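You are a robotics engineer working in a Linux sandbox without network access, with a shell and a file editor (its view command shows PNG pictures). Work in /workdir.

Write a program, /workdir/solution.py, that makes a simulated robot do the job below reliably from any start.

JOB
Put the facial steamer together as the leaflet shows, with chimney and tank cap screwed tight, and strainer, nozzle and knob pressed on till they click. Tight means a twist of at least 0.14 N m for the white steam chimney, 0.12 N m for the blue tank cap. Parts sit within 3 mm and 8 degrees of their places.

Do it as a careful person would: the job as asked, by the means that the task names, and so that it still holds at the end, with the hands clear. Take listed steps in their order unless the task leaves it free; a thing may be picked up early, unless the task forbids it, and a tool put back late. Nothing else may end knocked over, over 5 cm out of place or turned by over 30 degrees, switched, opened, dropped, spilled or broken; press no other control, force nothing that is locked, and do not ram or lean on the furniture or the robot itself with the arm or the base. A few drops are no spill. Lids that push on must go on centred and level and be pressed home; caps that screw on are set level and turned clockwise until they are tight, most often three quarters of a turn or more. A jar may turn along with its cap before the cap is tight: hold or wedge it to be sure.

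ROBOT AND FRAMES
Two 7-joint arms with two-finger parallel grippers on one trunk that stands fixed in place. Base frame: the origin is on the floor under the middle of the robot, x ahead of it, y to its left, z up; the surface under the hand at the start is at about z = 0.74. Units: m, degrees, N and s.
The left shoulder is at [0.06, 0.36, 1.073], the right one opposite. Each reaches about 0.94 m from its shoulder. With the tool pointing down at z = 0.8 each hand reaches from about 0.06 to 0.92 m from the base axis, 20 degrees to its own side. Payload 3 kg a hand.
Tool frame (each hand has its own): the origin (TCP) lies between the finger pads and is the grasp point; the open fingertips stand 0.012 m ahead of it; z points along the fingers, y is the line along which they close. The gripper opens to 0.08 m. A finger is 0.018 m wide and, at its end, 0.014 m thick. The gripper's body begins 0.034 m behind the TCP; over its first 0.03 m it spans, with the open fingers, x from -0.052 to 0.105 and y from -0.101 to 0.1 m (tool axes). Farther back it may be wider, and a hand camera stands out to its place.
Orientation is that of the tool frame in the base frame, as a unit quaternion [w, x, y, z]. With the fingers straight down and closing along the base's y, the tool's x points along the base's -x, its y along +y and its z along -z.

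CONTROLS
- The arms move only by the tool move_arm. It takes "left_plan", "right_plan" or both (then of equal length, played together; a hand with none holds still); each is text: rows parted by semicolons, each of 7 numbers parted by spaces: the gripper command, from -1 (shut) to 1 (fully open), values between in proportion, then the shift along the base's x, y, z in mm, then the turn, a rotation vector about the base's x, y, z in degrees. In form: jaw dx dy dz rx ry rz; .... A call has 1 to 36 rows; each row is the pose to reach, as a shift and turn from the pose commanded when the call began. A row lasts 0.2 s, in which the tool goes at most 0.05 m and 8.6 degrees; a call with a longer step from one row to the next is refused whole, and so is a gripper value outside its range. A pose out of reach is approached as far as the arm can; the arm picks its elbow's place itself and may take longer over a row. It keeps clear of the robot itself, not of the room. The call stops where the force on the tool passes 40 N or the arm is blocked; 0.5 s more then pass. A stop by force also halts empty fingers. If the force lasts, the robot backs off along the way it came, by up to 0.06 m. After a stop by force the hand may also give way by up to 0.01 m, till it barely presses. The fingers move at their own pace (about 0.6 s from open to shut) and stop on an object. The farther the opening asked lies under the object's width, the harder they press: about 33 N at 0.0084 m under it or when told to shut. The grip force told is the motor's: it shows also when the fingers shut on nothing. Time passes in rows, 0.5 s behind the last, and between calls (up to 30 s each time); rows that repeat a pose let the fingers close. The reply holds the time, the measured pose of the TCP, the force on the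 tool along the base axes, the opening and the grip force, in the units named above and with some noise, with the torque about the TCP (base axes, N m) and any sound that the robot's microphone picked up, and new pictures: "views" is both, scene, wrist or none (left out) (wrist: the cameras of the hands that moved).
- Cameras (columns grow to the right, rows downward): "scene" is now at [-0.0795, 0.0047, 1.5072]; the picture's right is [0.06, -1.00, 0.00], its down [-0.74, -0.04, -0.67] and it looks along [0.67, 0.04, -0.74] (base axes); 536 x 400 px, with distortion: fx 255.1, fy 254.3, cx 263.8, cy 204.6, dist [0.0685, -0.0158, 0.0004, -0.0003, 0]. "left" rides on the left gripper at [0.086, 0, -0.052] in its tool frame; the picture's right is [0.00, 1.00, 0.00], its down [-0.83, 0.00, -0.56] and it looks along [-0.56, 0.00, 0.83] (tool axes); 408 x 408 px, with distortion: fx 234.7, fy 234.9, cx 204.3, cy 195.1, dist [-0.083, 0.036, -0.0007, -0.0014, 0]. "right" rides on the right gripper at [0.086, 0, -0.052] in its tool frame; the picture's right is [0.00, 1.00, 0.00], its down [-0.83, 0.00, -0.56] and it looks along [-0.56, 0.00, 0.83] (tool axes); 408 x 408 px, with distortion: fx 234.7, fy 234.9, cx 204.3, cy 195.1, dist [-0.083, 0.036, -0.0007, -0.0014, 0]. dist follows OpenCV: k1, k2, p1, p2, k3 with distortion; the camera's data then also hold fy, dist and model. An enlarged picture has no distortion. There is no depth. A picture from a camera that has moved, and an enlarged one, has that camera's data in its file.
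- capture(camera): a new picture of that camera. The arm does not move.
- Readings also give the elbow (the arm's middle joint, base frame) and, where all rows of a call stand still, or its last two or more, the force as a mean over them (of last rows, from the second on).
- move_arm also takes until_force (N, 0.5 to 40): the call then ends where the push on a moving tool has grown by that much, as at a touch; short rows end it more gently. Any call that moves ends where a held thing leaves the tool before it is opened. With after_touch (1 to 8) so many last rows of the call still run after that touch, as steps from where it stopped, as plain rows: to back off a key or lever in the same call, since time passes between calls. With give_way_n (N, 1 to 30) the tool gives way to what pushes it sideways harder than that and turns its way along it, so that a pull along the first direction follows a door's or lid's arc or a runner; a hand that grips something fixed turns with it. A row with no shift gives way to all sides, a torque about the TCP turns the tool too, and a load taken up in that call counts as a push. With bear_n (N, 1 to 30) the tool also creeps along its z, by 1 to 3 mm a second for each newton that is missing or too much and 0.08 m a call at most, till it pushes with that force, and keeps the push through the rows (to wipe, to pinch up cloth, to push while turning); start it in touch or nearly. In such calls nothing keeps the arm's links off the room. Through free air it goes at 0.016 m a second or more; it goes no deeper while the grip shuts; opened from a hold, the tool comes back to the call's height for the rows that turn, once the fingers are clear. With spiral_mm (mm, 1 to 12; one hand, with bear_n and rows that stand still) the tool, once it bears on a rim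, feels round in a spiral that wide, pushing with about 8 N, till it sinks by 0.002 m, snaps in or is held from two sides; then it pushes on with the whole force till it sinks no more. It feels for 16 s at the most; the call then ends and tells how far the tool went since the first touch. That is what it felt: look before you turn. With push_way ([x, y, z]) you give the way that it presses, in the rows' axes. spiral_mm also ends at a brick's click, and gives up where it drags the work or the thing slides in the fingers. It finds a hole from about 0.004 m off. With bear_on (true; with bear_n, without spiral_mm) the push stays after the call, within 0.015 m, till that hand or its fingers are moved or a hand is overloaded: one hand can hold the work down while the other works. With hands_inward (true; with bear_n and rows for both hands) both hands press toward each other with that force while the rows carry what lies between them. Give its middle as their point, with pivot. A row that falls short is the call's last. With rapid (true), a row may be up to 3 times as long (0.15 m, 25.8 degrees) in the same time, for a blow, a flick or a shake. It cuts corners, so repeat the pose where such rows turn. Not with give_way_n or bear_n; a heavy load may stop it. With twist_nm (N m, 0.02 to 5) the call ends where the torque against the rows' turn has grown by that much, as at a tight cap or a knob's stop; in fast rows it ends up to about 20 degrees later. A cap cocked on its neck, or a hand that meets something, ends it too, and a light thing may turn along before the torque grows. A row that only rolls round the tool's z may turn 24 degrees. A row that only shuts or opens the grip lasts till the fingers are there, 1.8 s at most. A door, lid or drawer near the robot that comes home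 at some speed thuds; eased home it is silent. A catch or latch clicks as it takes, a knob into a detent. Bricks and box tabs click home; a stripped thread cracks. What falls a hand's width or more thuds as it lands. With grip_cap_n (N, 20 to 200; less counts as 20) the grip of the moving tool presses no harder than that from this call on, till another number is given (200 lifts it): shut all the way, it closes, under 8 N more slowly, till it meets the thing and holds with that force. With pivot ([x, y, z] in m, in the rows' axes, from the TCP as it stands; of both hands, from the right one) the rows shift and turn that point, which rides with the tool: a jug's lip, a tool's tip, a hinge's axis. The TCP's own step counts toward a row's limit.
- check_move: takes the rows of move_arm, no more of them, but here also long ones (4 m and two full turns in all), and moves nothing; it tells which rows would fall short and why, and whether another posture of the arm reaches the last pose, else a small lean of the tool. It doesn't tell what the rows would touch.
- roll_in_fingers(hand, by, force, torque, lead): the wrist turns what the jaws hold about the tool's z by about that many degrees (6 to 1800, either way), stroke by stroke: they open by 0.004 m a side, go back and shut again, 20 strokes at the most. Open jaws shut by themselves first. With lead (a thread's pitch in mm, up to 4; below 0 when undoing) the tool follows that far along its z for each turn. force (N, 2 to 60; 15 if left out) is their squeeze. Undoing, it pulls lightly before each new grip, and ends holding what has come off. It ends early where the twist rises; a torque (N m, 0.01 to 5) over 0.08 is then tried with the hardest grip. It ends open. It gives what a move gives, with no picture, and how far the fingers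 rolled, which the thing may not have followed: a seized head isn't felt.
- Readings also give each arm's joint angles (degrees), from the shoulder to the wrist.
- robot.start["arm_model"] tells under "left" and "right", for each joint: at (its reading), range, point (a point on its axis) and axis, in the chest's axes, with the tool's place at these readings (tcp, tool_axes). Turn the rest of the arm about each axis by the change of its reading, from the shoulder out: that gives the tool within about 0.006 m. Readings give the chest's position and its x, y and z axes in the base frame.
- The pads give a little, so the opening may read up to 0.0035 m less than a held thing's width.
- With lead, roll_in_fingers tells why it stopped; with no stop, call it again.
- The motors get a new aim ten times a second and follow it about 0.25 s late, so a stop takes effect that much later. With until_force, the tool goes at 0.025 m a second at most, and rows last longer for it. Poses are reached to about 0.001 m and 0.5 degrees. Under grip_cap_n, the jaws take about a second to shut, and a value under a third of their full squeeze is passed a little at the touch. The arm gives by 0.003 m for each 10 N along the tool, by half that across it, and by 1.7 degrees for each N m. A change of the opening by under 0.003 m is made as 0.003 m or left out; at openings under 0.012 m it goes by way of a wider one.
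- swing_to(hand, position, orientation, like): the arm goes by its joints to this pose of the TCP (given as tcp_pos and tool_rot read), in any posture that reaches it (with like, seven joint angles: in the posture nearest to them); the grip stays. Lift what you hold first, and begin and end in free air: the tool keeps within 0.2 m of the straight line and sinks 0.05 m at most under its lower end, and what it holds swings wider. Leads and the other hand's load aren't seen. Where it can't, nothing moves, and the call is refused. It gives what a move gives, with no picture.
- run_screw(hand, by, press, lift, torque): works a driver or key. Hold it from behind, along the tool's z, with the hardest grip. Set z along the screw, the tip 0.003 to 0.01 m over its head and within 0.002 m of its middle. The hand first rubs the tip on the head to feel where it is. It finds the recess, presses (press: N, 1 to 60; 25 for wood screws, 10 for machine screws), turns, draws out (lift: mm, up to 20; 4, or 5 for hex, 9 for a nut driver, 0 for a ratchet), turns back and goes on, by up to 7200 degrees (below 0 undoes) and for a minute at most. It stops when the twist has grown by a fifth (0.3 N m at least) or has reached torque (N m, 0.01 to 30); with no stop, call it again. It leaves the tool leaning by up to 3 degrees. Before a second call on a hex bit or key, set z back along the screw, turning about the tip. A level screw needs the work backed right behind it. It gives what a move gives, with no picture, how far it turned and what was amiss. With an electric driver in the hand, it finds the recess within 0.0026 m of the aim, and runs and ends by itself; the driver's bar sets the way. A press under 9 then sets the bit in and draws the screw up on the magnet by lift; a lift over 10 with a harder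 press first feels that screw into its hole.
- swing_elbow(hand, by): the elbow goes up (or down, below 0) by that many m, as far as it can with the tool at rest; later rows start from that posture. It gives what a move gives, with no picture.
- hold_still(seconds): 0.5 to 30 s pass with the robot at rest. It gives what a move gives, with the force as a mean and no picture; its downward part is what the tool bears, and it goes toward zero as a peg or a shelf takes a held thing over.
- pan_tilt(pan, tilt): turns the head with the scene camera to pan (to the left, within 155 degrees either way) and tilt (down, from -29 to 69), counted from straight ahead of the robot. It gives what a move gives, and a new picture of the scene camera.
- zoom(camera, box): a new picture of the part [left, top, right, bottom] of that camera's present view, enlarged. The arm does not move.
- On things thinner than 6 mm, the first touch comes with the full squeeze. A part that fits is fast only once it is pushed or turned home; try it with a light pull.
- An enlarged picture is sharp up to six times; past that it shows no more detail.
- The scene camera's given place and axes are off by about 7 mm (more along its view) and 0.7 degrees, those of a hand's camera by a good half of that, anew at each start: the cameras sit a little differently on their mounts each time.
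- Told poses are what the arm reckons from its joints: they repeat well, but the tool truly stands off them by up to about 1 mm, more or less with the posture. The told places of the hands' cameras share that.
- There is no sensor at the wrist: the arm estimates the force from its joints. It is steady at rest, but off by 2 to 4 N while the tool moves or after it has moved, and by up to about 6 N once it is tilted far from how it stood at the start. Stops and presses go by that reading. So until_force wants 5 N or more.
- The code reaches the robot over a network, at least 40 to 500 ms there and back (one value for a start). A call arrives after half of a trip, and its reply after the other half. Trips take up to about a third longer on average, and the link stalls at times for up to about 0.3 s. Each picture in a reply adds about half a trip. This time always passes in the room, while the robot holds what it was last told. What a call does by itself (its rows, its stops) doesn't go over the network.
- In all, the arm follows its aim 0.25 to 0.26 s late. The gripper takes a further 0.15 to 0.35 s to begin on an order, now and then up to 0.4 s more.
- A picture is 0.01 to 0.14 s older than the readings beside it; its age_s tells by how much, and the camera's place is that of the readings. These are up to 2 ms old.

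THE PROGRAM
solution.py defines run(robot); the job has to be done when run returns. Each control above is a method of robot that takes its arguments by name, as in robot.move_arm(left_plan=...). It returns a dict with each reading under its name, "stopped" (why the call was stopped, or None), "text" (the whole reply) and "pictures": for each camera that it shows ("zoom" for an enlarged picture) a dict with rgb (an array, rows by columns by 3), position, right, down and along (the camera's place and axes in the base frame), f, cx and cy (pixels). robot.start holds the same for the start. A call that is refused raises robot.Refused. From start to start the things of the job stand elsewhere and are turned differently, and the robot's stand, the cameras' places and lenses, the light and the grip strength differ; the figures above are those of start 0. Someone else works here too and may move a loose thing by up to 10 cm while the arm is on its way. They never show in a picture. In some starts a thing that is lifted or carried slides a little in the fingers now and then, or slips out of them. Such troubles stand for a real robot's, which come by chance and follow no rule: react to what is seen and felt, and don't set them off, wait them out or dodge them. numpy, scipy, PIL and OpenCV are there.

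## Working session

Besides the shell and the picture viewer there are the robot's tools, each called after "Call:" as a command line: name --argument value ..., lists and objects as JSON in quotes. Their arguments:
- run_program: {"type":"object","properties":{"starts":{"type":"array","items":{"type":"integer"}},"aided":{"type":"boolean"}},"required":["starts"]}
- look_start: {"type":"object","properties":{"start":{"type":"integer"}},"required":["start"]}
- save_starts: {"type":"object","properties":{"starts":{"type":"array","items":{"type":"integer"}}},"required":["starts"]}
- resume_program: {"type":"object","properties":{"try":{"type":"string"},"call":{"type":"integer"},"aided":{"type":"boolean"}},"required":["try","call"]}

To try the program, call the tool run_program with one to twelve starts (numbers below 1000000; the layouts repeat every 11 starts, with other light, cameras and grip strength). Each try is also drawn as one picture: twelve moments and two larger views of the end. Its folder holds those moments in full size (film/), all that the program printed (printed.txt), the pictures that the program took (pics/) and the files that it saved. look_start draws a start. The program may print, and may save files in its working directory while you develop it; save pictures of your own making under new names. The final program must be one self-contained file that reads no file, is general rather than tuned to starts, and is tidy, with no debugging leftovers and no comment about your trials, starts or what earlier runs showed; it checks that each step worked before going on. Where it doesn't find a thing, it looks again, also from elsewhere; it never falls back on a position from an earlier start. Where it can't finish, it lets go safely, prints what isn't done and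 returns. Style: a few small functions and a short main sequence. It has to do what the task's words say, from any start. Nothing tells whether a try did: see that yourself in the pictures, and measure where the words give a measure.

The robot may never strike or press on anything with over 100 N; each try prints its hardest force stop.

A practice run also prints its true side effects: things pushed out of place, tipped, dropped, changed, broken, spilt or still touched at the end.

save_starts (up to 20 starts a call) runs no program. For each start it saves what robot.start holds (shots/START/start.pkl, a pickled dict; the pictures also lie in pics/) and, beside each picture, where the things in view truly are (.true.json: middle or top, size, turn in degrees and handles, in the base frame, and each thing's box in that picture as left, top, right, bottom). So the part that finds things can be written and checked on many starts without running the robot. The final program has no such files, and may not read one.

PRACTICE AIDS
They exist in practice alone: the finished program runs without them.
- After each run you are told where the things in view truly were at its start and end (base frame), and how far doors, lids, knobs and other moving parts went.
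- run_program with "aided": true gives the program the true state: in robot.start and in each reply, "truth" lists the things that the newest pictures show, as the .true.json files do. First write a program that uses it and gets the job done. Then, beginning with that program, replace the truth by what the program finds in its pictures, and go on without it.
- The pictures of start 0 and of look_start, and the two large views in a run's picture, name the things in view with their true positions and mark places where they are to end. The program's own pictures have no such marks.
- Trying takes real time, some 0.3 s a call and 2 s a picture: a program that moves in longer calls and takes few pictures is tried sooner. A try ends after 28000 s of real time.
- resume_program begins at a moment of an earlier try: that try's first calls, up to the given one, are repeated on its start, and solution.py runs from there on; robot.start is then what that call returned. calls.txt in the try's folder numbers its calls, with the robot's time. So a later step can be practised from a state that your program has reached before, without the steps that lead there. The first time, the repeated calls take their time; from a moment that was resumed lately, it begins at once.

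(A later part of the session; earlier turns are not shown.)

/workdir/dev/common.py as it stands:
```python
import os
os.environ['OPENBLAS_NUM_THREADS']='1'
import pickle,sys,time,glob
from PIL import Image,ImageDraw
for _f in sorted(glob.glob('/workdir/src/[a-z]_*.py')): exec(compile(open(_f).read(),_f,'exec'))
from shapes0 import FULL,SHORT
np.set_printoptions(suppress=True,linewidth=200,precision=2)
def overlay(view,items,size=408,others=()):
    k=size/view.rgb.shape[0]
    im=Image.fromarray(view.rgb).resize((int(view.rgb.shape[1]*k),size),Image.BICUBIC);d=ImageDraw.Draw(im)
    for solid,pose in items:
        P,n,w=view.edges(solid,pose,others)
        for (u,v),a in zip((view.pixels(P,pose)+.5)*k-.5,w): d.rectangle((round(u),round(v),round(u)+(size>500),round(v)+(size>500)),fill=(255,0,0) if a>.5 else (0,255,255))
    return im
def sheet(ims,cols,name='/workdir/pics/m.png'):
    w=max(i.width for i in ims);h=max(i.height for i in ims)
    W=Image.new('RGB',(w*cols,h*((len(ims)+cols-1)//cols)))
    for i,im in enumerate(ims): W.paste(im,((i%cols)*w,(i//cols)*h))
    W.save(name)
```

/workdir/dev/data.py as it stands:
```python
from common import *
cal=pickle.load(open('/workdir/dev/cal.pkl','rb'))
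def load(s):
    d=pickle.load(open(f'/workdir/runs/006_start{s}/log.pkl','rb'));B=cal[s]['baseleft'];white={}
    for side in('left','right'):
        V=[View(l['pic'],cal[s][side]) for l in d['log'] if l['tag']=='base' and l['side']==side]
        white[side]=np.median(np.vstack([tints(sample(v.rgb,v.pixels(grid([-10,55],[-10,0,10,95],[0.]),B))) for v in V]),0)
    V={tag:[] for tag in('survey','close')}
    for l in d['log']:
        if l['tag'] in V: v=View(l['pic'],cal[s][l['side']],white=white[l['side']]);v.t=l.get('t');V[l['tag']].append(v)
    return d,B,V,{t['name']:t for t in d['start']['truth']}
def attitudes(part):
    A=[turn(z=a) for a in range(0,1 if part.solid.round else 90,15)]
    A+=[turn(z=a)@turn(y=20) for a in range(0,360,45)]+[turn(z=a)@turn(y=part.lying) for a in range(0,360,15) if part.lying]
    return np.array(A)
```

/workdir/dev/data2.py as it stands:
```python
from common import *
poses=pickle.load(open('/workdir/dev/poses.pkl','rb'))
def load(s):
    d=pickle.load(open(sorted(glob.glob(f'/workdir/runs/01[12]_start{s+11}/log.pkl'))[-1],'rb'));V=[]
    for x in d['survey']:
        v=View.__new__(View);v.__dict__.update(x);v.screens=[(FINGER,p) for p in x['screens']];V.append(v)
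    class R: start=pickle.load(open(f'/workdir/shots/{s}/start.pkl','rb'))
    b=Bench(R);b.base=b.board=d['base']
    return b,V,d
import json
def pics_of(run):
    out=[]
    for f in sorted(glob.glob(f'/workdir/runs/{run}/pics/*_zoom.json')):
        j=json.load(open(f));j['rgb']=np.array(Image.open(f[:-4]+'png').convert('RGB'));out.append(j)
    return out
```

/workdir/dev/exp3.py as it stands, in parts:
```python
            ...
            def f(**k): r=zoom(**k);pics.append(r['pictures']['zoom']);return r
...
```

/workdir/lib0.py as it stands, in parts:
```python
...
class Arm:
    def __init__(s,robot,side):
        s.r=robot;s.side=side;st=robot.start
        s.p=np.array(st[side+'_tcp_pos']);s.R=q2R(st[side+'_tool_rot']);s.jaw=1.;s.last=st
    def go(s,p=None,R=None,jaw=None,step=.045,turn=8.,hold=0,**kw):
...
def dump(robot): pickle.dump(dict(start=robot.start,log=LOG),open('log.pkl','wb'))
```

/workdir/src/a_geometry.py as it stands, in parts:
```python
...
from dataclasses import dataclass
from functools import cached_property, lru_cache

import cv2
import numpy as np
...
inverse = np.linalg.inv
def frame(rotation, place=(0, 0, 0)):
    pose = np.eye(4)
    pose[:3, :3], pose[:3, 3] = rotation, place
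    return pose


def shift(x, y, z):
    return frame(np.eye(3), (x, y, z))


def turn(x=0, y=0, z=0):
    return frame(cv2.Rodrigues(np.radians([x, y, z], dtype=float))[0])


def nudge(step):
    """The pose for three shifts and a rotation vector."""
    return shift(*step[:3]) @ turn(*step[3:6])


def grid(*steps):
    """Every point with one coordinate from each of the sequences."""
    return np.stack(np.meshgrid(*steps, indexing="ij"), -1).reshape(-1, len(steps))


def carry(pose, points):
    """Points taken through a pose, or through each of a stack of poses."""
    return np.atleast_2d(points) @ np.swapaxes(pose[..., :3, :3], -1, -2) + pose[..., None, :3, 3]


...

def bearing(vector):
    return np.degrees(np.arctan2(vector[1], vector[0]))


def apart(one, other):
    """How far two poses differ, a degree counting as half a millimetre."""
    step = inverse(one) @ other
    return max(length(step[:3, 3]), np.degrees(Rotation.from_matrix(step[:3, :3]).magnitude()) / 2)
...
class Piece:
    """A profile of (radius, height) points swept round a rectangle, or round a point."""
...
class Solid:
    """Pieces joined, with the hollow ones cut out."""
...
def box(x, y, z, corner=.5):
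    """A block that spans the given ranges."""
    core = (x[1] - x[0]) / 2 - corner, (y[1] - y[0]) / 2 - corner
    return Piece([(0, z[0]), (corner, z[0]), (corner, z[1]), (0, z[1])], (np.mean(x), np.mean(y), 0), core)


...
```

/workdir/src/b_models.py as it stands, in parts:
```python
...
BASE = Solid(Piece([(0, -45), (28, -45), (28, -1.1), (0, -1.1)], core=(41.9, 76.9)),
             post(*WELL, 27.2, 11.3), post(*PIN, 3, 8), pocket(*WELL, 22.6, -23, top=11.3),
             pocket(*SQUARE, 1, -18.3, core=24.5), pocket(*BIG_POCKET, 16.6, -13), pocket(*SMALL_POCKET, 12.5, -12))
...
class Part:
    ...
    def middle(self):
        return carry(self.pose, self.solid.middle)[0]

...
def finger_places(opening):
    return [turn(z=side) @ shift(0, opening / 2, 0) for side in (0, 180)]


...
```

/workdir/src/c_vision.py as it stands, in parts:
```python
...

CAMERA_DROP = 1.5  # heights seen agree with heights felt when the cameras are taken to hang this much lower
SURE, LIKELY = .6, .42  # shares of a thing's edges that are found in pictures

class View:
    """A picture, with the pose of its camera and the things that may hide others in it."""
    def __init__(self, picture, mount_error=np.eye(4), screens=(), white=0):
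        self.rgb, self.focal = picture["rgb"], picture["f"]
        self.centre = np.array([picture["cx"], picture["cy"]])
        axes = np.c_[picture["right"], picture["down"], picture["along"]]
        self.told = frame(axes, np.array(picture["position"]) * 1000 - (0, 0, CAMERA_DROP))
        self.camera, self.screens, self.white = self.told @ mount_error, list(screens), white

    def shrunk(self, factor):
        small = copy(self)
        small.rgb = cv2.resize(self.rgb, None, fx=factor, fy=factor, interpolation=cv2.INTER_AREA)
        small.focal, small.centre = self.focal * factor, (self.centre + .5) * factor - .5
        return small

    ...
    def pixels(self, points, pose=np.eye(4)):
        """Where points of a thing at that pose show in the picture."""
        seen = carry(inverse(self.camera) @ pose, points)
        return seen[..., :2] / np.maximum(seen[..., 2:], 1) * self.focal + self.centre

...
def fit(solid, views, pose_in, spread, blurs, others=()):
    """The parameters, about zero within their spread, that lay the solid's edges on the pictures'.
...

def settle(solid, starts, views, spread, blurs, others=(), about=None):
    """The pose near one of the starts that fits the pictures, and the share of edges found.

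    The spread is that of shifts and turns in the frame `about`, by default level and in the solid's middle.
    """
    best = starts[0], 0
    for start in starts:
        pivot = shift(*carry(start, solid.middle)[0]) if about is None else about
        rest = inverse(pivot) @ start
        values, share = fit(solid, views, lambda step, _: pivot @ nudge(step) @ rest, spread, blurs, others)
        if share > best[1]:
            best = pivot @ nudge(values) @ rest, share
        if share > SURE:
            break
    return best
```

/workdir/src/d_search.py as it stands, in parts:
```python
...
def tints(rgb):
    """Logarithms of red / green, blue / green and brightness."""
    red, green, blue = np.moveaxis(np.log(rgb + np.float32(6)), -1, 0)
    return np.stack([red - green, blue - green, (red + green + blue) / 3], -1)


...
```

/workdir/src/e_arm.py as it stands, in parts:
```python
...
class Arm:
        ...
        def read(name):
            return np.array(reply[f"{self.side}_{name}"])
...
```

View /workdir/pics/m.png

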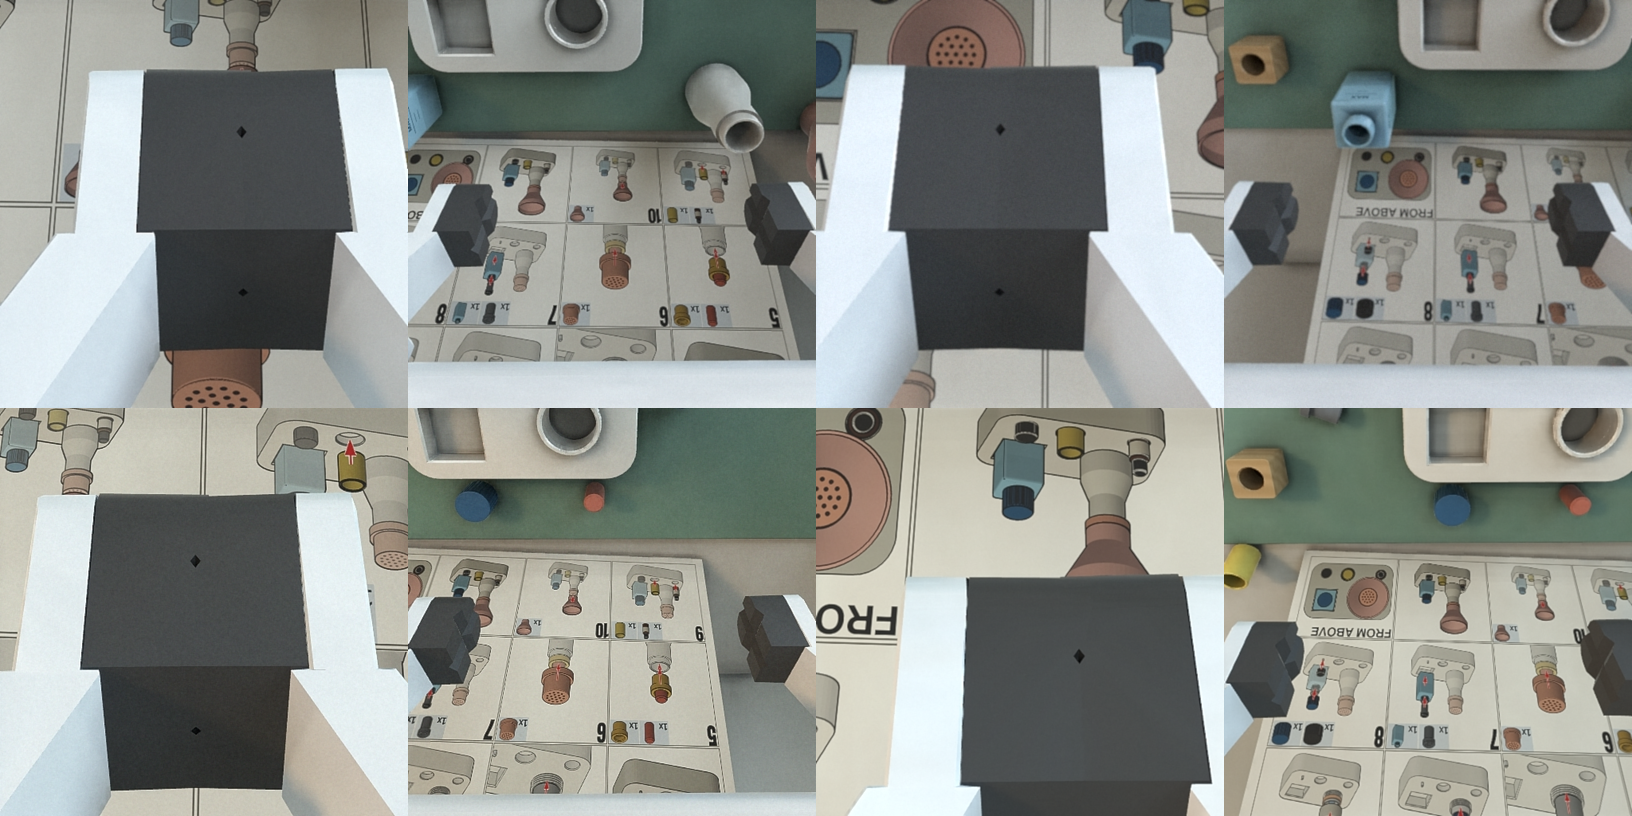

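```bash
cd /workdir/dev && cat > t.py <<'EOF'
from common import *
cal=pickle.load(open('cal.pkl','rb'))
rows=[];F=[]
for s in range(11):
    L=pickle.load(open(f'/workdir/runs/006_start{s}/log.pkl','rb'))
    for e in L['log']:
        if e['tag']=='fingers':
            sd=e['side'];r=e['last'];T=frame(Rotation.from_quat(np.roll(r[sd+'_tool_rot'],-1)).as_matrix(),np.array(r[sd+'_tcp_pos'])*1000)
            v=View(e['pic'],cal[s][sd]);F.append((s,sd,r[sd+'_width']*1000,T,e['pic'],cal[s][sd]))
            if r[sd+'_width']>.01: continue
            g=grid([9.],np.arange(-20,20,.05),np.arange(-20,20,.05));px=v.pixels(g,T).reshape(800,800,2).astype(np.float32)
            im=cv2.remap(v.rgb,px,None,cv2.INTER_CUBIC,borderMode=cv2.BORDER_REPLICATE).mean(-1)  # rows y, cols z
            def edge(p,a,b,sg): d=np.gradient(cv2.GaussianBlur(p[None],(0,0),2)[0])*sg;i=int((a+20)*20);return (i+d[i:int((b+20)*20)].argmax())/20-20
            py=im[:,420:520].mean(1);pz=np.r_[im[280:360],im[440:520]].mean(0)
            y0,y1=edge(py,-12,-5,-1),edge(py,5,12,1);z1=edge(pz,9,15,1);z0=edge(np.log(pz),-12,-2,1)
            rows.append((y1-y0,(y0+y1)/2,z1,z0,z1-z0,edge(pz,-19.9,-13,-1)))
rows=np.array(rows);print(np.median(rows,0),rows.std(0));print(rows[:8])
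pickle.dump(F,open('fing.pkl','wb'))
EOF
python3 t.py | cut -c1-400
```

```text
[ 16.55   0.29  10.02  -6.45  16.85 -15.28] [0.08 0.4  1.81 0.51 2.07 2.1 ]
[[ 16.6    0.2    9.35  -5.7   15.05 -14.85]
 [ 16.6   -0.55   9.05  -6.05  15.1  -15.05]
 [ 16.5    0.5   12.15  -6.5   18.65 -15.4 ]
 [ 16.45   0.33  10.15  -7.05  17.2  -19.4 ]
 [ 16.55   0.17  10.3   -6.75  17.05 -15.  ]
 [ 16.45  -0.28  14.85  -6.7   21.55 -13.65]
 [ 16.65   0.32  14.95  -6.4   21.35 -14.9 ]
 [ 16.7    0.15   9.    -6.35  15.35 -19.65]]
```

```bash
cd /workdir/dev && cat > t.py <<'EOF'
from common import *
F=pickle.load(open('fing.pkl','rb'));ims=[]
from scipy.optimize import least_squares
def rect(v,T,g,n): return cv2.remap(v.rgb,v.pixels(g,T).reshape(n,n,2).astype(np.float32),None,cv2.INTER_CUBIC,borderMode=cv2.BORDER_REPLICATE)
a=np.arange(-20,20,.05)
A=[];B=[]
for s,sd,w,T,pic,m in F:
    v=View(pic,m)
    if w<10: A.append(rect(v,T,grid([9.],a,-a),800).swapaxes(0,1))
    else: B.append(rect(v,T,grid(a,[40.],-a),800).swapaxes(0,1));B.append(rect(v,T,grid(a,[-40.],-a),800).swapaxes(0,1))
for X in (np.median(A,0),np.median(B,0)):
    im=Image.fromarray((255*(X/255)**.6).astype(np.uint8));d=ImageDraw.Draw(im)
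    for i in range(0,800,100):
        for j in range(0,800,20): d.rectangle((i,j,i+1,j+1),fill=(255,0,0));d.rectangle((j,i,j+1,i+1),fill=(255,0,0))
    ims.append(im)
sheet(ims,2)
EOF
python3 t.py | cut -c1-400
```

```text
(no output)
```

View /workdir/pics/m.png

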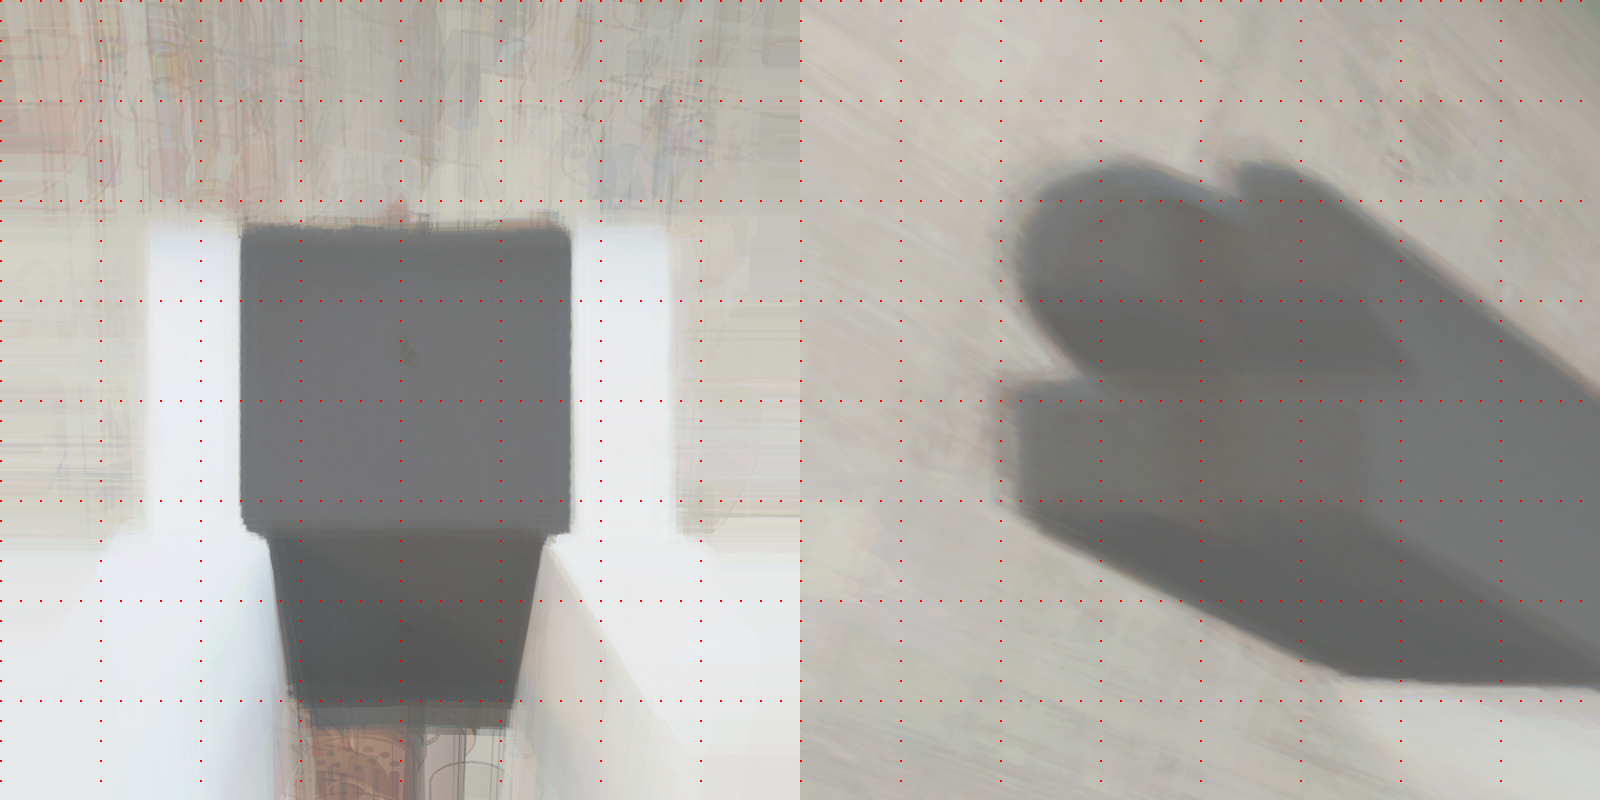

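```bash
cd /workdir/dev && cat > t.py <<'EOF'
from common import *
import common
common.CAMERA_DROP=0
F=pickle.load(open('fing.pkl','rb'));ims=[]
PADS=Solid(Piece([(0,-8.27),(9,-8.27),(9,8.27),(0,8.27)],(0,3,0)),box((8,9),(-6,3),(-8.27,8.27),corner=.1),box((-9,8.5),(-6,3),(-6.9,6.9),corner=.1))
A=turn(x=90)
E=[]
for s,sd,w,T,pic,m in F:
    if w>10: continue
    v=View(pic);t0=time.time()
    def pose_in(x,v): return v.told@inverse(v.told@nudge(x))@T@A
    best=max((fit(PADS,[v],lambda x,v:v.told@inverse(v.told@nudge(x+o))@T@A,(4,4,6,.25,.25,.25),(4,3,2,1.5,1,.7,.5,.3,.2,.1,.1))+(o,) for o in [np.zeros(6)]),key=lambda r:r[1])
    x,sh,o=best;x=x+o
    L=pickle.load(open(f'/workdir/runs/006_start{s}/log.pkl','rb'));tr=[t for t in L['start']['truth'] if t['name']=='steamer base'][0]
    B=shift(*np.array(tr['centre'][:2])*1000,793);res=[]
    for l in L['log']:
        if l['tag']=='base' and l['side']==sd:
            u=View(l['pic'],nudge(x));y,s2=fit(BASE,[u],lambda y,v:B@nudge([*y[:3],0,0,y[3]]),[4,4,4,1],(4,3,2,1,.6,.4));res.append(y)
    res=np.array(res);E.append(res)
    print(s,sd[0],x,'%.2f'%sh,'old',m[:3,3],'base',res.mean(0),res.std(0))
    v.camera=v.told@nudge(x)
    if len(ims)<8: ims.append(overlay(v,[(PADS,T@A)]))
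print(np.vstack(E).mean(0),np.vstack(E).std(0))
sheet(ims,4)
EOF
python3 t.py | cut -c1-400
```

```text
0 l [-0.7  10.85 20.81 -0.82  0.7   0.04] 0.36 old [-2.97  0.69 -6.32] base [ 4.27 -2.26  2.27  0.16] [1.9  2.85 6.39 0.7 ]
0 r [ 2.94  1.93 -3.46  0.53 -0.49 -0.15] 0.50 old [ 2.71  0.5  -4.84] base [-0.8  -1.52 -1.78  0.13] [0.99 1.55 1.13 0.22]
1 l [-1.14  5.59  3.86  0.72  0.13  0.23] 0.51 old [-0.54  4.9   2.33] base [-0.48  0.71 -1.74  0.14] [0.8  1.41 0.78 0.09]
1 r [ 0.86  3.86  4.7  -0.4  -0.44  0.52] 0.31 old [-0.84 -1.06  0.93] base [ 2.86  2.18  2.82 -0.83] [4.7  5.23 1.96 0.05]
2 l [-1.17 -1.89 -2.11 -0.34  0.62  1.04] 0.29 old [-1.4  -0.26 -2.43] base [ 1.79  0.05  4.11 -1.34] [2.   2.42 1.03 0.29]
2 r [ 2.41  4.01  2.43 -0.38 -0.19  0.27] 0.35 old [2.26 2.3  5.13] base [ 1.5   0.52  6.99 -0.07] [1.87 1.83 0.73 0.08]
3 l [ 0.87  2.95  3.54  0.85 -0.05  0.34] 0.50 old [1.45 2.16 1.44] base [ 0.35  0.49 -1.62  0.15] [0.36 0.96 0.49 0.09]
3 r [ 1.87 11.71 19.71 -0.03 -0.07 -0.4 ] 0.27 old [ 4.81 -3.05 -1.64] base [ 4.01 -1.04 -0.83  0.02] [3.29 0.99 7.26 0.56]
4 l [  0.78 -10.44 -22.53   0.03   0.    -0.1 ] 0.25 old [ 0.53  7.91 -5.42] base [-1.86 -0.75 -2.17 -0.21] [6.88 2.79 8.79 1.18]
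4 r [-2.03  2.63  4.52  0.09 -0.07 -0.02] 0.32 old [-1.48  0.73  6.08] base [-0.56 -1.04  3.29  0.28] [0.37 0.32 0.48 0.09]
5 l [ 2.02  4.08  2.75 -0.07 -0.13  0.25] 0.33 old [1.96 1.03 5.33] base [-0.38 -0.75  4.68 -0.18] [0.86 0.72 0.27 0.04]
5 r [-2.96  3.75  4.7  -0.34  0.11 -0.43] 0.44 old [-0.71  2.73  4.03] base [-0.28  1.37  1.16  0.63] [1.19 0.44 0.14 0.1 ]
6 l [ 0.4   1.4  -0.47  0.61  0.1   0.26] 0.53 old [ 1.1   0.88 -2.23] base [-1.29  0.05 -1.95  0.12] [0.82 1.26 0.76 0.09]
6 r [ 0.72  7.19  7.17 -0.07  0.11 -0.24] 0.21 old [-3.   -3.46  6.17] base [2.42 1.47 3.15 0.71] [6.95 6.44 8.44 0.65]
7 l [ 1.84 10.67 11.78  0.41 -0.06 -0.11] 0.30 old [  6.53   2.57 -10.72] base [ 6.08 -2.31 -7.84  0.35] [6.92 8.59 6.18 1.26]
7 r [-1.94 -1.77 -4.4  -0.23 -0.55 -0.1 ] 0.24 old [-2.96 -2.68  1.49] base [-0.29 -1.75  8.42 -0.41] [1.4  1.22 0.41 0.03]
8 l [ 0.92 -1.1  -3.77  0.44 -0.05  0.01] 0.51 old [ 0.09 -2.49 -4.72] base [-1.17  0.17 -1.6  -0.12] [0.81 1.11 0.8  0.12]
8 r [-0.21 13.72 22.3  -0.08  0.13 -0.23] 0.25 old [ 3.52 -1.56  6.48] base [ 0.81 -1.95 -0.83 -0.05] [4.47 1.09 6.16 0.8 ]
9 l [-2.62  4.48 -9.08  1.1   0.29  0.1 ] 0.48 old [ -2.25   3.5  -10.73] base [-0.35  0.57 -1.37 -0.07] [0.85 1.19 0.78 0.11]
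9 r [ -1.67  -4.1  -10.41  -0.11   0.13  -0.25] 0.26 old [-0.53  5.   -8.16] base [-5.3   0.49 -0.26  0.38] [2.06 2.28 1.   0.08]
10 l [ 1.24  2.08  2.26 -0.06  0.22  0.31] 0.40 old [2.13 1.52 0.94] base [ 0.7   1.05  0.1  -0.35] [0.34 0.65 0.29 0.11]
10 r [ 0.02  1.6  -4.16  0.04  0.11 -0.19] 0.16 old [-4.62 -0.04  1.66] base [-3.14  1.33  6.77  0.57] [3.45 5.01 0.96 0.07]
[ 0.4  -0.13  0.99 -0.  ] [4.08 3.36 5.36 0.66]
```

View /workdir/pics/m.png

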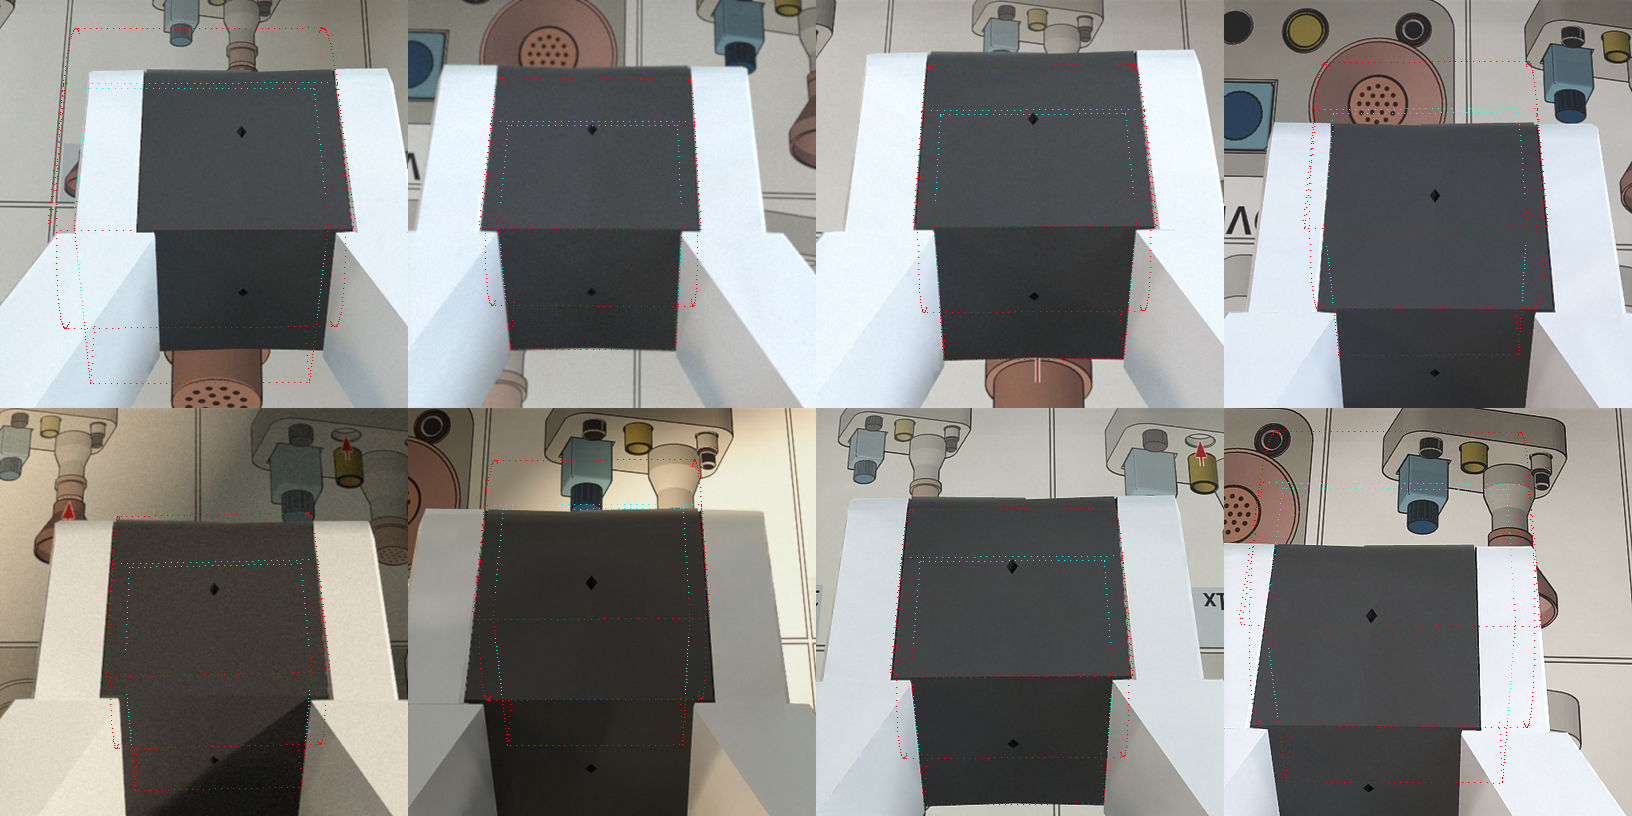

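```bash
cd /workdir/dev && cat > t.py <<'EOF'
from common import *
import common
common.CAMERA_DROP=0
F=pickle.load(open('fing.pkl','rb'));ims=[]
print('rot',np.array([Rotation.from_matrix(f[5][:3,:3]).as_rotvec(degrees=True) for f in F]).std(0))
top,w2,back=map(float,sys.argv[1:4])
PADS=Solid(box((8.8,9),(-8.27,8.27),(back,top),corner=.1),box((-9,9),(-w2,w2),(back,back+.2),corner=.1))
E=[];D=[]
for s,sd,w,T,pic,m in F:
    if w>10: continue
    v=View(pic);t0=time.time()
    best=max((settle(PADS,[T@shift(0,y,z)],[v.shrunk(.4)],(4,4,4,.01,.01,.01),(2,1.5,1,.7,.5,.3)) for y,z in grid((-6,-3,0,3,6),(-9,-6,-3,0,3,6,9))),key=lambda r:r[1])
    P,sh=settle(PADS,[best[0]],[v],(4,4,4,.001,.001,.001),(.5,.3,.2,.1,.1));t0=time.time()-t0
    M=inverse(v.told)@T@inverse(P)@v.told
    L=pickle.load(open(f'/workdir/runs/006_start{s}/log.pkl','rb'));tr=[t for t in L['start']['truth'] if t['name']=='steamer base'][0]
    B=shift(*np.array(tr['centre'][:2])*1000,793);res=[]
    for l in L['log']:
        if l['tag']=='base' and l['side']==sd:
            u=View(l['pic'],M);y,s2=fit(BASE,[u],lambda y,v:B@nudge([*y[:3],0,0,y[3]]),[4,4,4,1],(4,3,2,1,.6,.4));res.append(y)
    res=np.array(res);E.append(res)
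    d=(inverse(T)@v.told@m@inverse(v.told)@P)[:3,3];D.append(d)
    print(s,sd[0],'%.1fs %.2f %.2f'%(t0,best[1],sh),'tcp by old cal',d,'base',res.mean(0),res.std(0))
    if len(ims)<8: ims.append(overlay(v,[(PADS,P)]))
print(np.vstack(E).mean(0),np.vstack(E).std(0),np.median(D,0),np.std(D,0))
sheet(ims,4)
EOF
python3 t.py 9.7 6.9 -6 | cut -c1-400
```

```text
rot [0.29 0.3  0.31]
0 l 1.6s 0.84 0.62 tcp by old cal [ 0.66  0.22 -1.39] base [-0.15 -0.25 -0.23  0.26] [1.02 0.84 0.2  0.09]
0 r 1.7s 0.83 0.61 tcp by old cal [ 0.52 -0.65 -1.71] base [-0.92 -0.62 -0.8   0.12] [1.7  1.58 0.39 0.13]
1 l 1.8s 0.84 0.67 tcp by old cal [ 0.21  0.51 -1.94] base [-0.02  0.16 -0.42  0.27] [0.91 0.75 0.35 0.11]
1 r 1.1s 0.86 0.65 tcp by old cal [ 0.06  0.32 -2.44] base [-0.03  0.73 -0.83 -0.2 ] [0.55 0.63 0.44 0.05]
2 l 1.3s 0.68 0.51 tcp by old cal [-0.12  0.22 -2.26] base [ 0.63 -0.88  0.77 -0.52] [1.77 1.36 0.71 0.1 ]
2 r 1.9s 0.79 0.60 tcp by old cal [ 0.21 -0.36 -2.14] base [0.68 0.64 0.03 0.23] [1.28 1.03 0.35 0.09]
3 l 2.6s 0.82 0.63 tcp by old cal [ 0.98  0.3  -2.19] base [ 1.19  0.04 -0.1   0.47] [1.28 1.3  0.45 0.08]
3 r 1.6s 0.80 0.48 tcp by old cal [ 0.11  0.04 -1.96] base [-0.45  1.52  0.06 -0.29] [1.55 1.07 0.36 0.17]
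4 l 1.9s 0.82 0.63 tcp by old cal [ 0.24 -0.09 -0.56] base [-0.24 -0.01  0.31 -0.06] [0.3  0.54 0.4  0.06]
4 r 2.4s 0.87 0.60 tcp by old cal [ 0.09  0.12 -1.69] base [-0.73 -0.86 -0.2   0.29] [0.65 0.49 0.41 0.1 ]
5 l 2.2s 0.86 0.62 tcp by old cal [ 0.43  0.22 -2.61] base [-0.65 -0.68 -1.51  0.11] [0.68 0.65 0.34 0.05]
5 r 2.4s 0.81 0.62 tcp by old cal [ 0.84  0.5  -1.54] base [-1.37  1.11 -0.98  0.16] [0.78 0.45 0.35 0.14]
6 l 2.4s 0.85 0.60 tcp by old cal [ 0.16  0.54 -2.27] base [-0.95 -0.36 -0.83  0.29] [0.81 0.74 0.28 0.1 ]
6 r 1.7s 0.84 0.51 tcp by old cal [-0.55  0.07 -1.11] base [-0.15 -0.05  0.5   0.44] [0.41 0.58 0.14 0.04]
7 l 2.5s 0.78 0.61 tcp by old cal [ 0.35  0.39 -2.21] base [ 0.94  0.   -0.07  0.06] [1.44 1.45 0.24 0.11]
7 r 2.5s 0.79 0.56 tcp by old cal [ 0.27 -0.14 -2.79] base [-0.3  -0.29 -0.44 -0.32] [1.16 0.8  0.24 0.14]
8 l 2.5s 0.85 0.60 tcp by old cal [ 0.05 -0.43 -1.13] base [-0.9   0.23 -0.7  -0.12] [0.63 0.66 0.43 0.08]
8 r 2.4s 0.84 0.47 tcp by old cal [-1.29  1.02 -1.13] base [ 0.65  1.09  1.41 -0.61] [1.22 0.86 0.52 0.07]
9 l 2.6s 0.83 0.67 tcp by old cal [ 0.39  0.36 -1.85] base [ 0.46 -0.46  0.74 -0.12] [1.32 1.02 0.38 0.06]
9 r 1.9s 0.81 0.66 tcp by old cal [-0.19  1.06 -1.93] base [1.15 0.94 0.09 0.08] [0.47 0.75 0.5  0.08]
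10 l 2.6s 0.81 0.61 tcp by old cal [ 0.19  0.62 -2.26] base [ 0.08  0.83 -1.17 -0.14] [0.56 0.89 0.39 0.06]
10 r 1.2s 0.86 0.63 tcp by old cal [ 1.33  0.43 -2.18] base [-0.49  0.24 -0.48  0.35] [0.81 0.75 0.23 0.06]
[-0.07  0.14 -0.22  0.03] [1.27 1.14 0.78 0.31] [ 0.21  0.26 -1.95] [0.51 0.41 0.54]
```

View /workdir/pics/m.png

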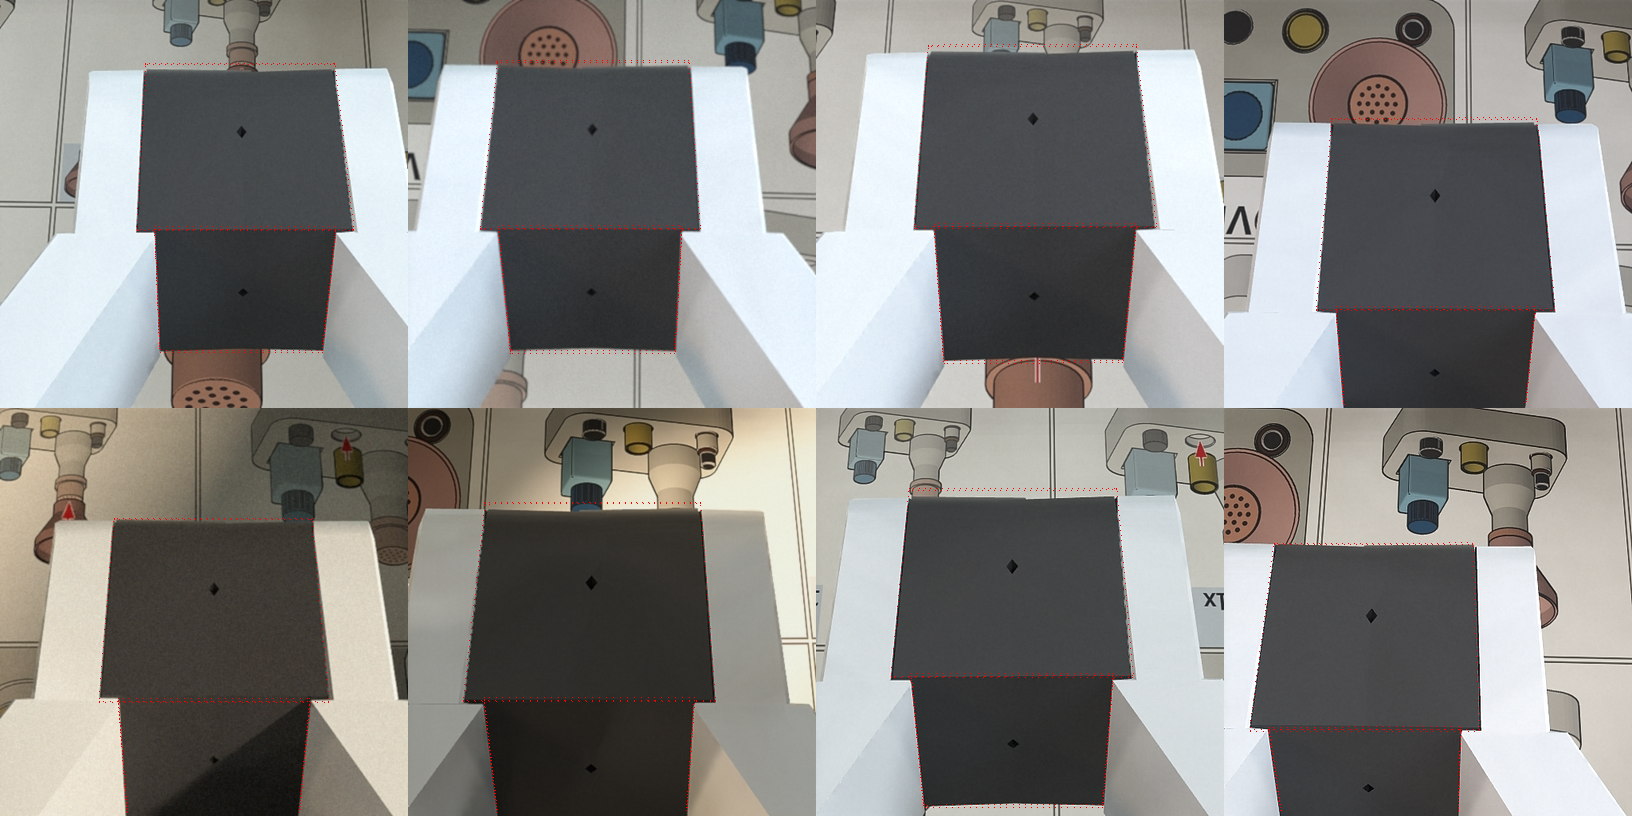

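```bash
cd /workdir/dev && python3 t.py 9.1 6.9 -6 | tail -1; cat > t2.py <<'EOF'
from data2 import *
R=[]
for s in range(11):
    b,V,d=load(s)
    for w in {tuple(v.white) for v in V}:
        T=np.vstack([tints(v.rgb[::4,::4]).reshape(-1,3) for v in V if tuple(v.white)==w])
        e=np.median(T[T[:,2]>np.percentile(T[:,2],70)],0);R.append(e-w)
R=np.array(R);print(R.mean(0),R.std(0),abs(R-R.mean(0)).max(0))
F=pickle.load(open('fing.pkl','rb'));R=[]
import data
for s in range(11):
    d,B,V,_=data.load(s)
    for f in F:
        if f[0]==s and f[2]<10:
            w=[v.white for v,l in zip(V['survey'],[l for l in d['log'] if l['tag']=='survey']) if l['side']==f[1]][0]
            T=tints(f[4]['rgb'][200:]).reshape(-1,3);R.append(np.median(T[T[:,2]>np.percentile(T[:,2],70)],0)-w)
R=np.array(R);print(R.mean(0),R.std(0),abs(R-R.mean(0)).max(0))
EOF
python3 t2.py
```

```text
[ 0.02  0.2  -0.28  0.03] [1.32 1.23 0.77 0.31] [ 0.43  0.26 -1.96] [0.43 0.41 0.51]
[-0.01  0.02  0.03] [0.02 0.01 0.08] [0.05 0.04 0.25]
[-0.05  0.06  0.24] [0.02 0.02 0.12] [0.06 0.06 0.3 ]
```

```bash
cd /workdir
ls runs/008_start0 runs/009_start0 runs/010_start4; grep -h -i -B1 -A3 "roll" runs/008_start0/out.txt runs/008_start4/out.txt | cut -c1-420 | head -40; grep -h "heard" runs/008_start*/out.txt | cut -c1-250 | head; sed -n 1,200p dev/exp1.py | grep -n -i -A6 "roll" | cut -c1-220
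```

```text
runs/008_start0:
calls.txt
film
film.png
log.pkl
out.txt
pics
printed.txt
solution.py

runs/009_start0:
calls.txt
film
film.png
out.txt
pics
printed.txt
solution.py

runs/010_start4:
calls.txt
film
film.png
out.txt
pics
printed.txt
solution.py
still            [651.4  59.9 873.3] cmd [0.1 0.  0. ] F [ 0.9 -4.5 -0.6] T [0.38 0.18 0.1 ] w 41.2 g 33 | None | 
roll             [651.6  60.1 870.9] cmd [0. 0. 0.] F [ 0.5 -3.5 -2. ] T [0.24 0.1  0.07] w 63.2 g 0 | None | 
time_s: 183.3
left_tcp_pos: [0.6516, 0.0601, 0.8709]
left_tool_rot: [0.0, 0.999, 0.035, -0.006]
--
head pan, tilt: [3.2, 47.7]
fingers rolled: 360.0
strokes: 3
nozzle grip      [569.2 271.9 773.8] cmd [-0.2  0.1  0.2] F [ 0.9 -2.9  0. ] T [0.18 0.17 0.07] w 43.2 g 33 | None | 
nozzle hover     [653.1  57.2 943.7] cmd [-0.1 -0.2  0.3] F [ 2.8 -2.  -1.7] T [ 0.16  0.35 -0.07] w 43.2 g 32 | None | 
--
cap down         [713.5 -48.  874.9] cmd [0. 0. 0.] F [-0.2  1.1  3.4] T [-0.12  0.13 -0.09] w 34.8 g 40 | stopped in row 11 (right hand): the force on the tool changed by as much as was asked; the commanded pose now lies on the row's line, as far along as the tool got | 
roll             [712.3 -49.2 871. ] cmd [0. 0. 0.] F [-1.4  1.1  0.1] T [-0.14 -0.07  0.02] w 53.3 g 0 | the twist at the wrist rose to the torque asked for | 
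time_s: 131.5
left_tcp_pos: [0.3999, 0.4801, 1.0504]
left_tool_rot: [0.0, 0.0, 1.0, 0.001]
--
head pan, tilt: [2.7, 47.3]
fingers rolled: 531.0
strokes: 6
stopped: the twist at the wrist rose to the torque asked for
knob grip        [ 635.  -378.7  763.1] cmd [ 0.  -0.3 -0.1] F [0.2 2.  0.7] T [-0.08  0.05  0.09] w 27.3 g 40 | None | 
heard: snap
61:        L.control('roll_in_fingers',by=360,force=30,torque=.2,lead=3);say(L,'roll');print(L.text)
62-        leave(L,'chimney',60)
63-        pick(L,'nozzle',26,62);put(L,'nozzle',WELL,3+87+26)
64-        L.move(shift(0,0,-14)@L.pose,pace=2,until_force=30);say(L,'nozzle press');print(L.text)
65-        leave(L,'nozzle',60)
66-        pick(L,'hood',80,30,off=(0,50.5,0));put(L,'hood',WELL,3+87+10+80,off=(0,50.5,0),above=40);leave(L,'hood',20)
67-        R.move(at((500,-200,1000),20));snap(R,b+(16,47,100),330,'end')
--
77:            R.control('roll_in_fingers',by=720,force=30,torque=.18,lead=3);say(R,'roll');print(R.text)
78-            if 'twist' in R.text: break
79-        leave(R,'cap',52)
80-        pick(R,'knob',15,44);put(R,'knob',PIN,15,above=25)
81-        R.move(shift(0,0,-12)@R.pose,pace=2,until_force=30);say(R,'knob press');print(R.text)
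82-        leave(R,'knob',40)
83-        pick(R,'vial',50,32);put(R,'vial',SMALL_POCKET,-16+50);leave(R,'vial',30)
```

```bash
cd /workdir && cp -r src old/src_0830 && python3 - <<'EOF'
import re
def sub(f,a,b,n=1):
    s=open(f).read();assert s.count(a)>=1,(f,a);open(f,'w').write(s.replace(a,b) if n==0 else s.replace(a,b,n))
sub('src/a_geometry.py','from functools import cached_property, lru_cache\n','from functools import cached_property, lru_cache\nfrom itertools import combinations\n')
sub('src/a_geometry.py','''def bearing(vector):
    return np.degrees(np.arctan2(vector[1], vector[0]))
''','''def bearing(vector):
    return np.degrees(np.arctan2(vector[1], vector[0]))


def levelled(pose):
    return shift(*pose[:3, 3]) @ turn(z=bearing(pose[:, 0]))
''')
s=open('src/b_models.py').read()
s=re.sub(r'LEAFLET = Solid.*\nLEAFLET_PLACES.*\n','''
# The leaflet leans back behind the board; its printed panels help to tell where its edges are.
LEAFLET = Solid(box((0, 306), (-210, 210), (-1, 0)),
                *(box((9, 273), (y, y + 100.5), (0, .1)) for y in (-201, 100.5)))
''',s)
s=re.sub(r'FINGER = Solid.*\n','''FINGER = Solid(box((-9, 9), (-12, 6), (0, 13.5), corner=5), box((-9, 9), (-5, 6), (0, 13.5)),
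               box((-10, 10), (6, 14), (5, 21)), box((-11, 11), (14, 34), (10, 27)))  # its z lies across the pad
SHUT_PADS = Solid(box((8.8, 9), (-8.27, 8.27), (-6, 9.3), corner=.1), box((-9, 9), (-6.9, 6.9), (-6, -5.8), corner=.1))
FINGER_COLOUR = (-.05, .06, .24)
''',s)
s=s.replace('shift(0, opening / 2, 0) for side','shift(0, opening / 2, 0) @ turn(x=-90) for side')
open('src/b_models.py','w').write(s)
sub('src/c_vision.py','CAMERA_DROP = 1.5  # heights seen agree with heights felt when the cameras are taken to hang this much lower\n','')
sub('src/c_vision.py',' * 1000 - (0, 0, CAMERA_DROP))',' * 1000)')
s=open('src/c_vision.py').read()
s=s[:s.index('def settle')]+'''def settle(solid, starts, views, spread, blurs, others=(), about=None, enough=1):
    """The pose near one of the starts that fits the pictures best, or well enough; and the share of edges found.

    The spread is that of shifts and turns in the frame `about`, by default level and in the solid's middle.
    """
    best = starts[0], 0
    for start in starts:
        pivot = shift(*carry(start, solid.middle)[0]) if about is None else about
        rest = inverse(pivot) @ start
        values, share = fit(solid, views, lambda step: pivot @ nudge(step) @ rest, spread, blurs, others)
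        if share > best[1]:
            best = pivot @ nudge(values) @ rest, share
        if share > enough:
            break
    return best
'''
open('src/c_vision.py','w').write(s)
EOF
sed -n '/^def fit/,$p' src/c_vision.py | head -5
```

```text
def fit(solid, views, pose_in, spread, blurs, others=()):
    """The parameters, about zero within their spread, that lay the solid's edges on the pictures'.

    pose_in(parameters, view) is the solid's pose; each blur is the slack (mm) of one round.
    Also returns the share of its edges that was found in the last round.
```

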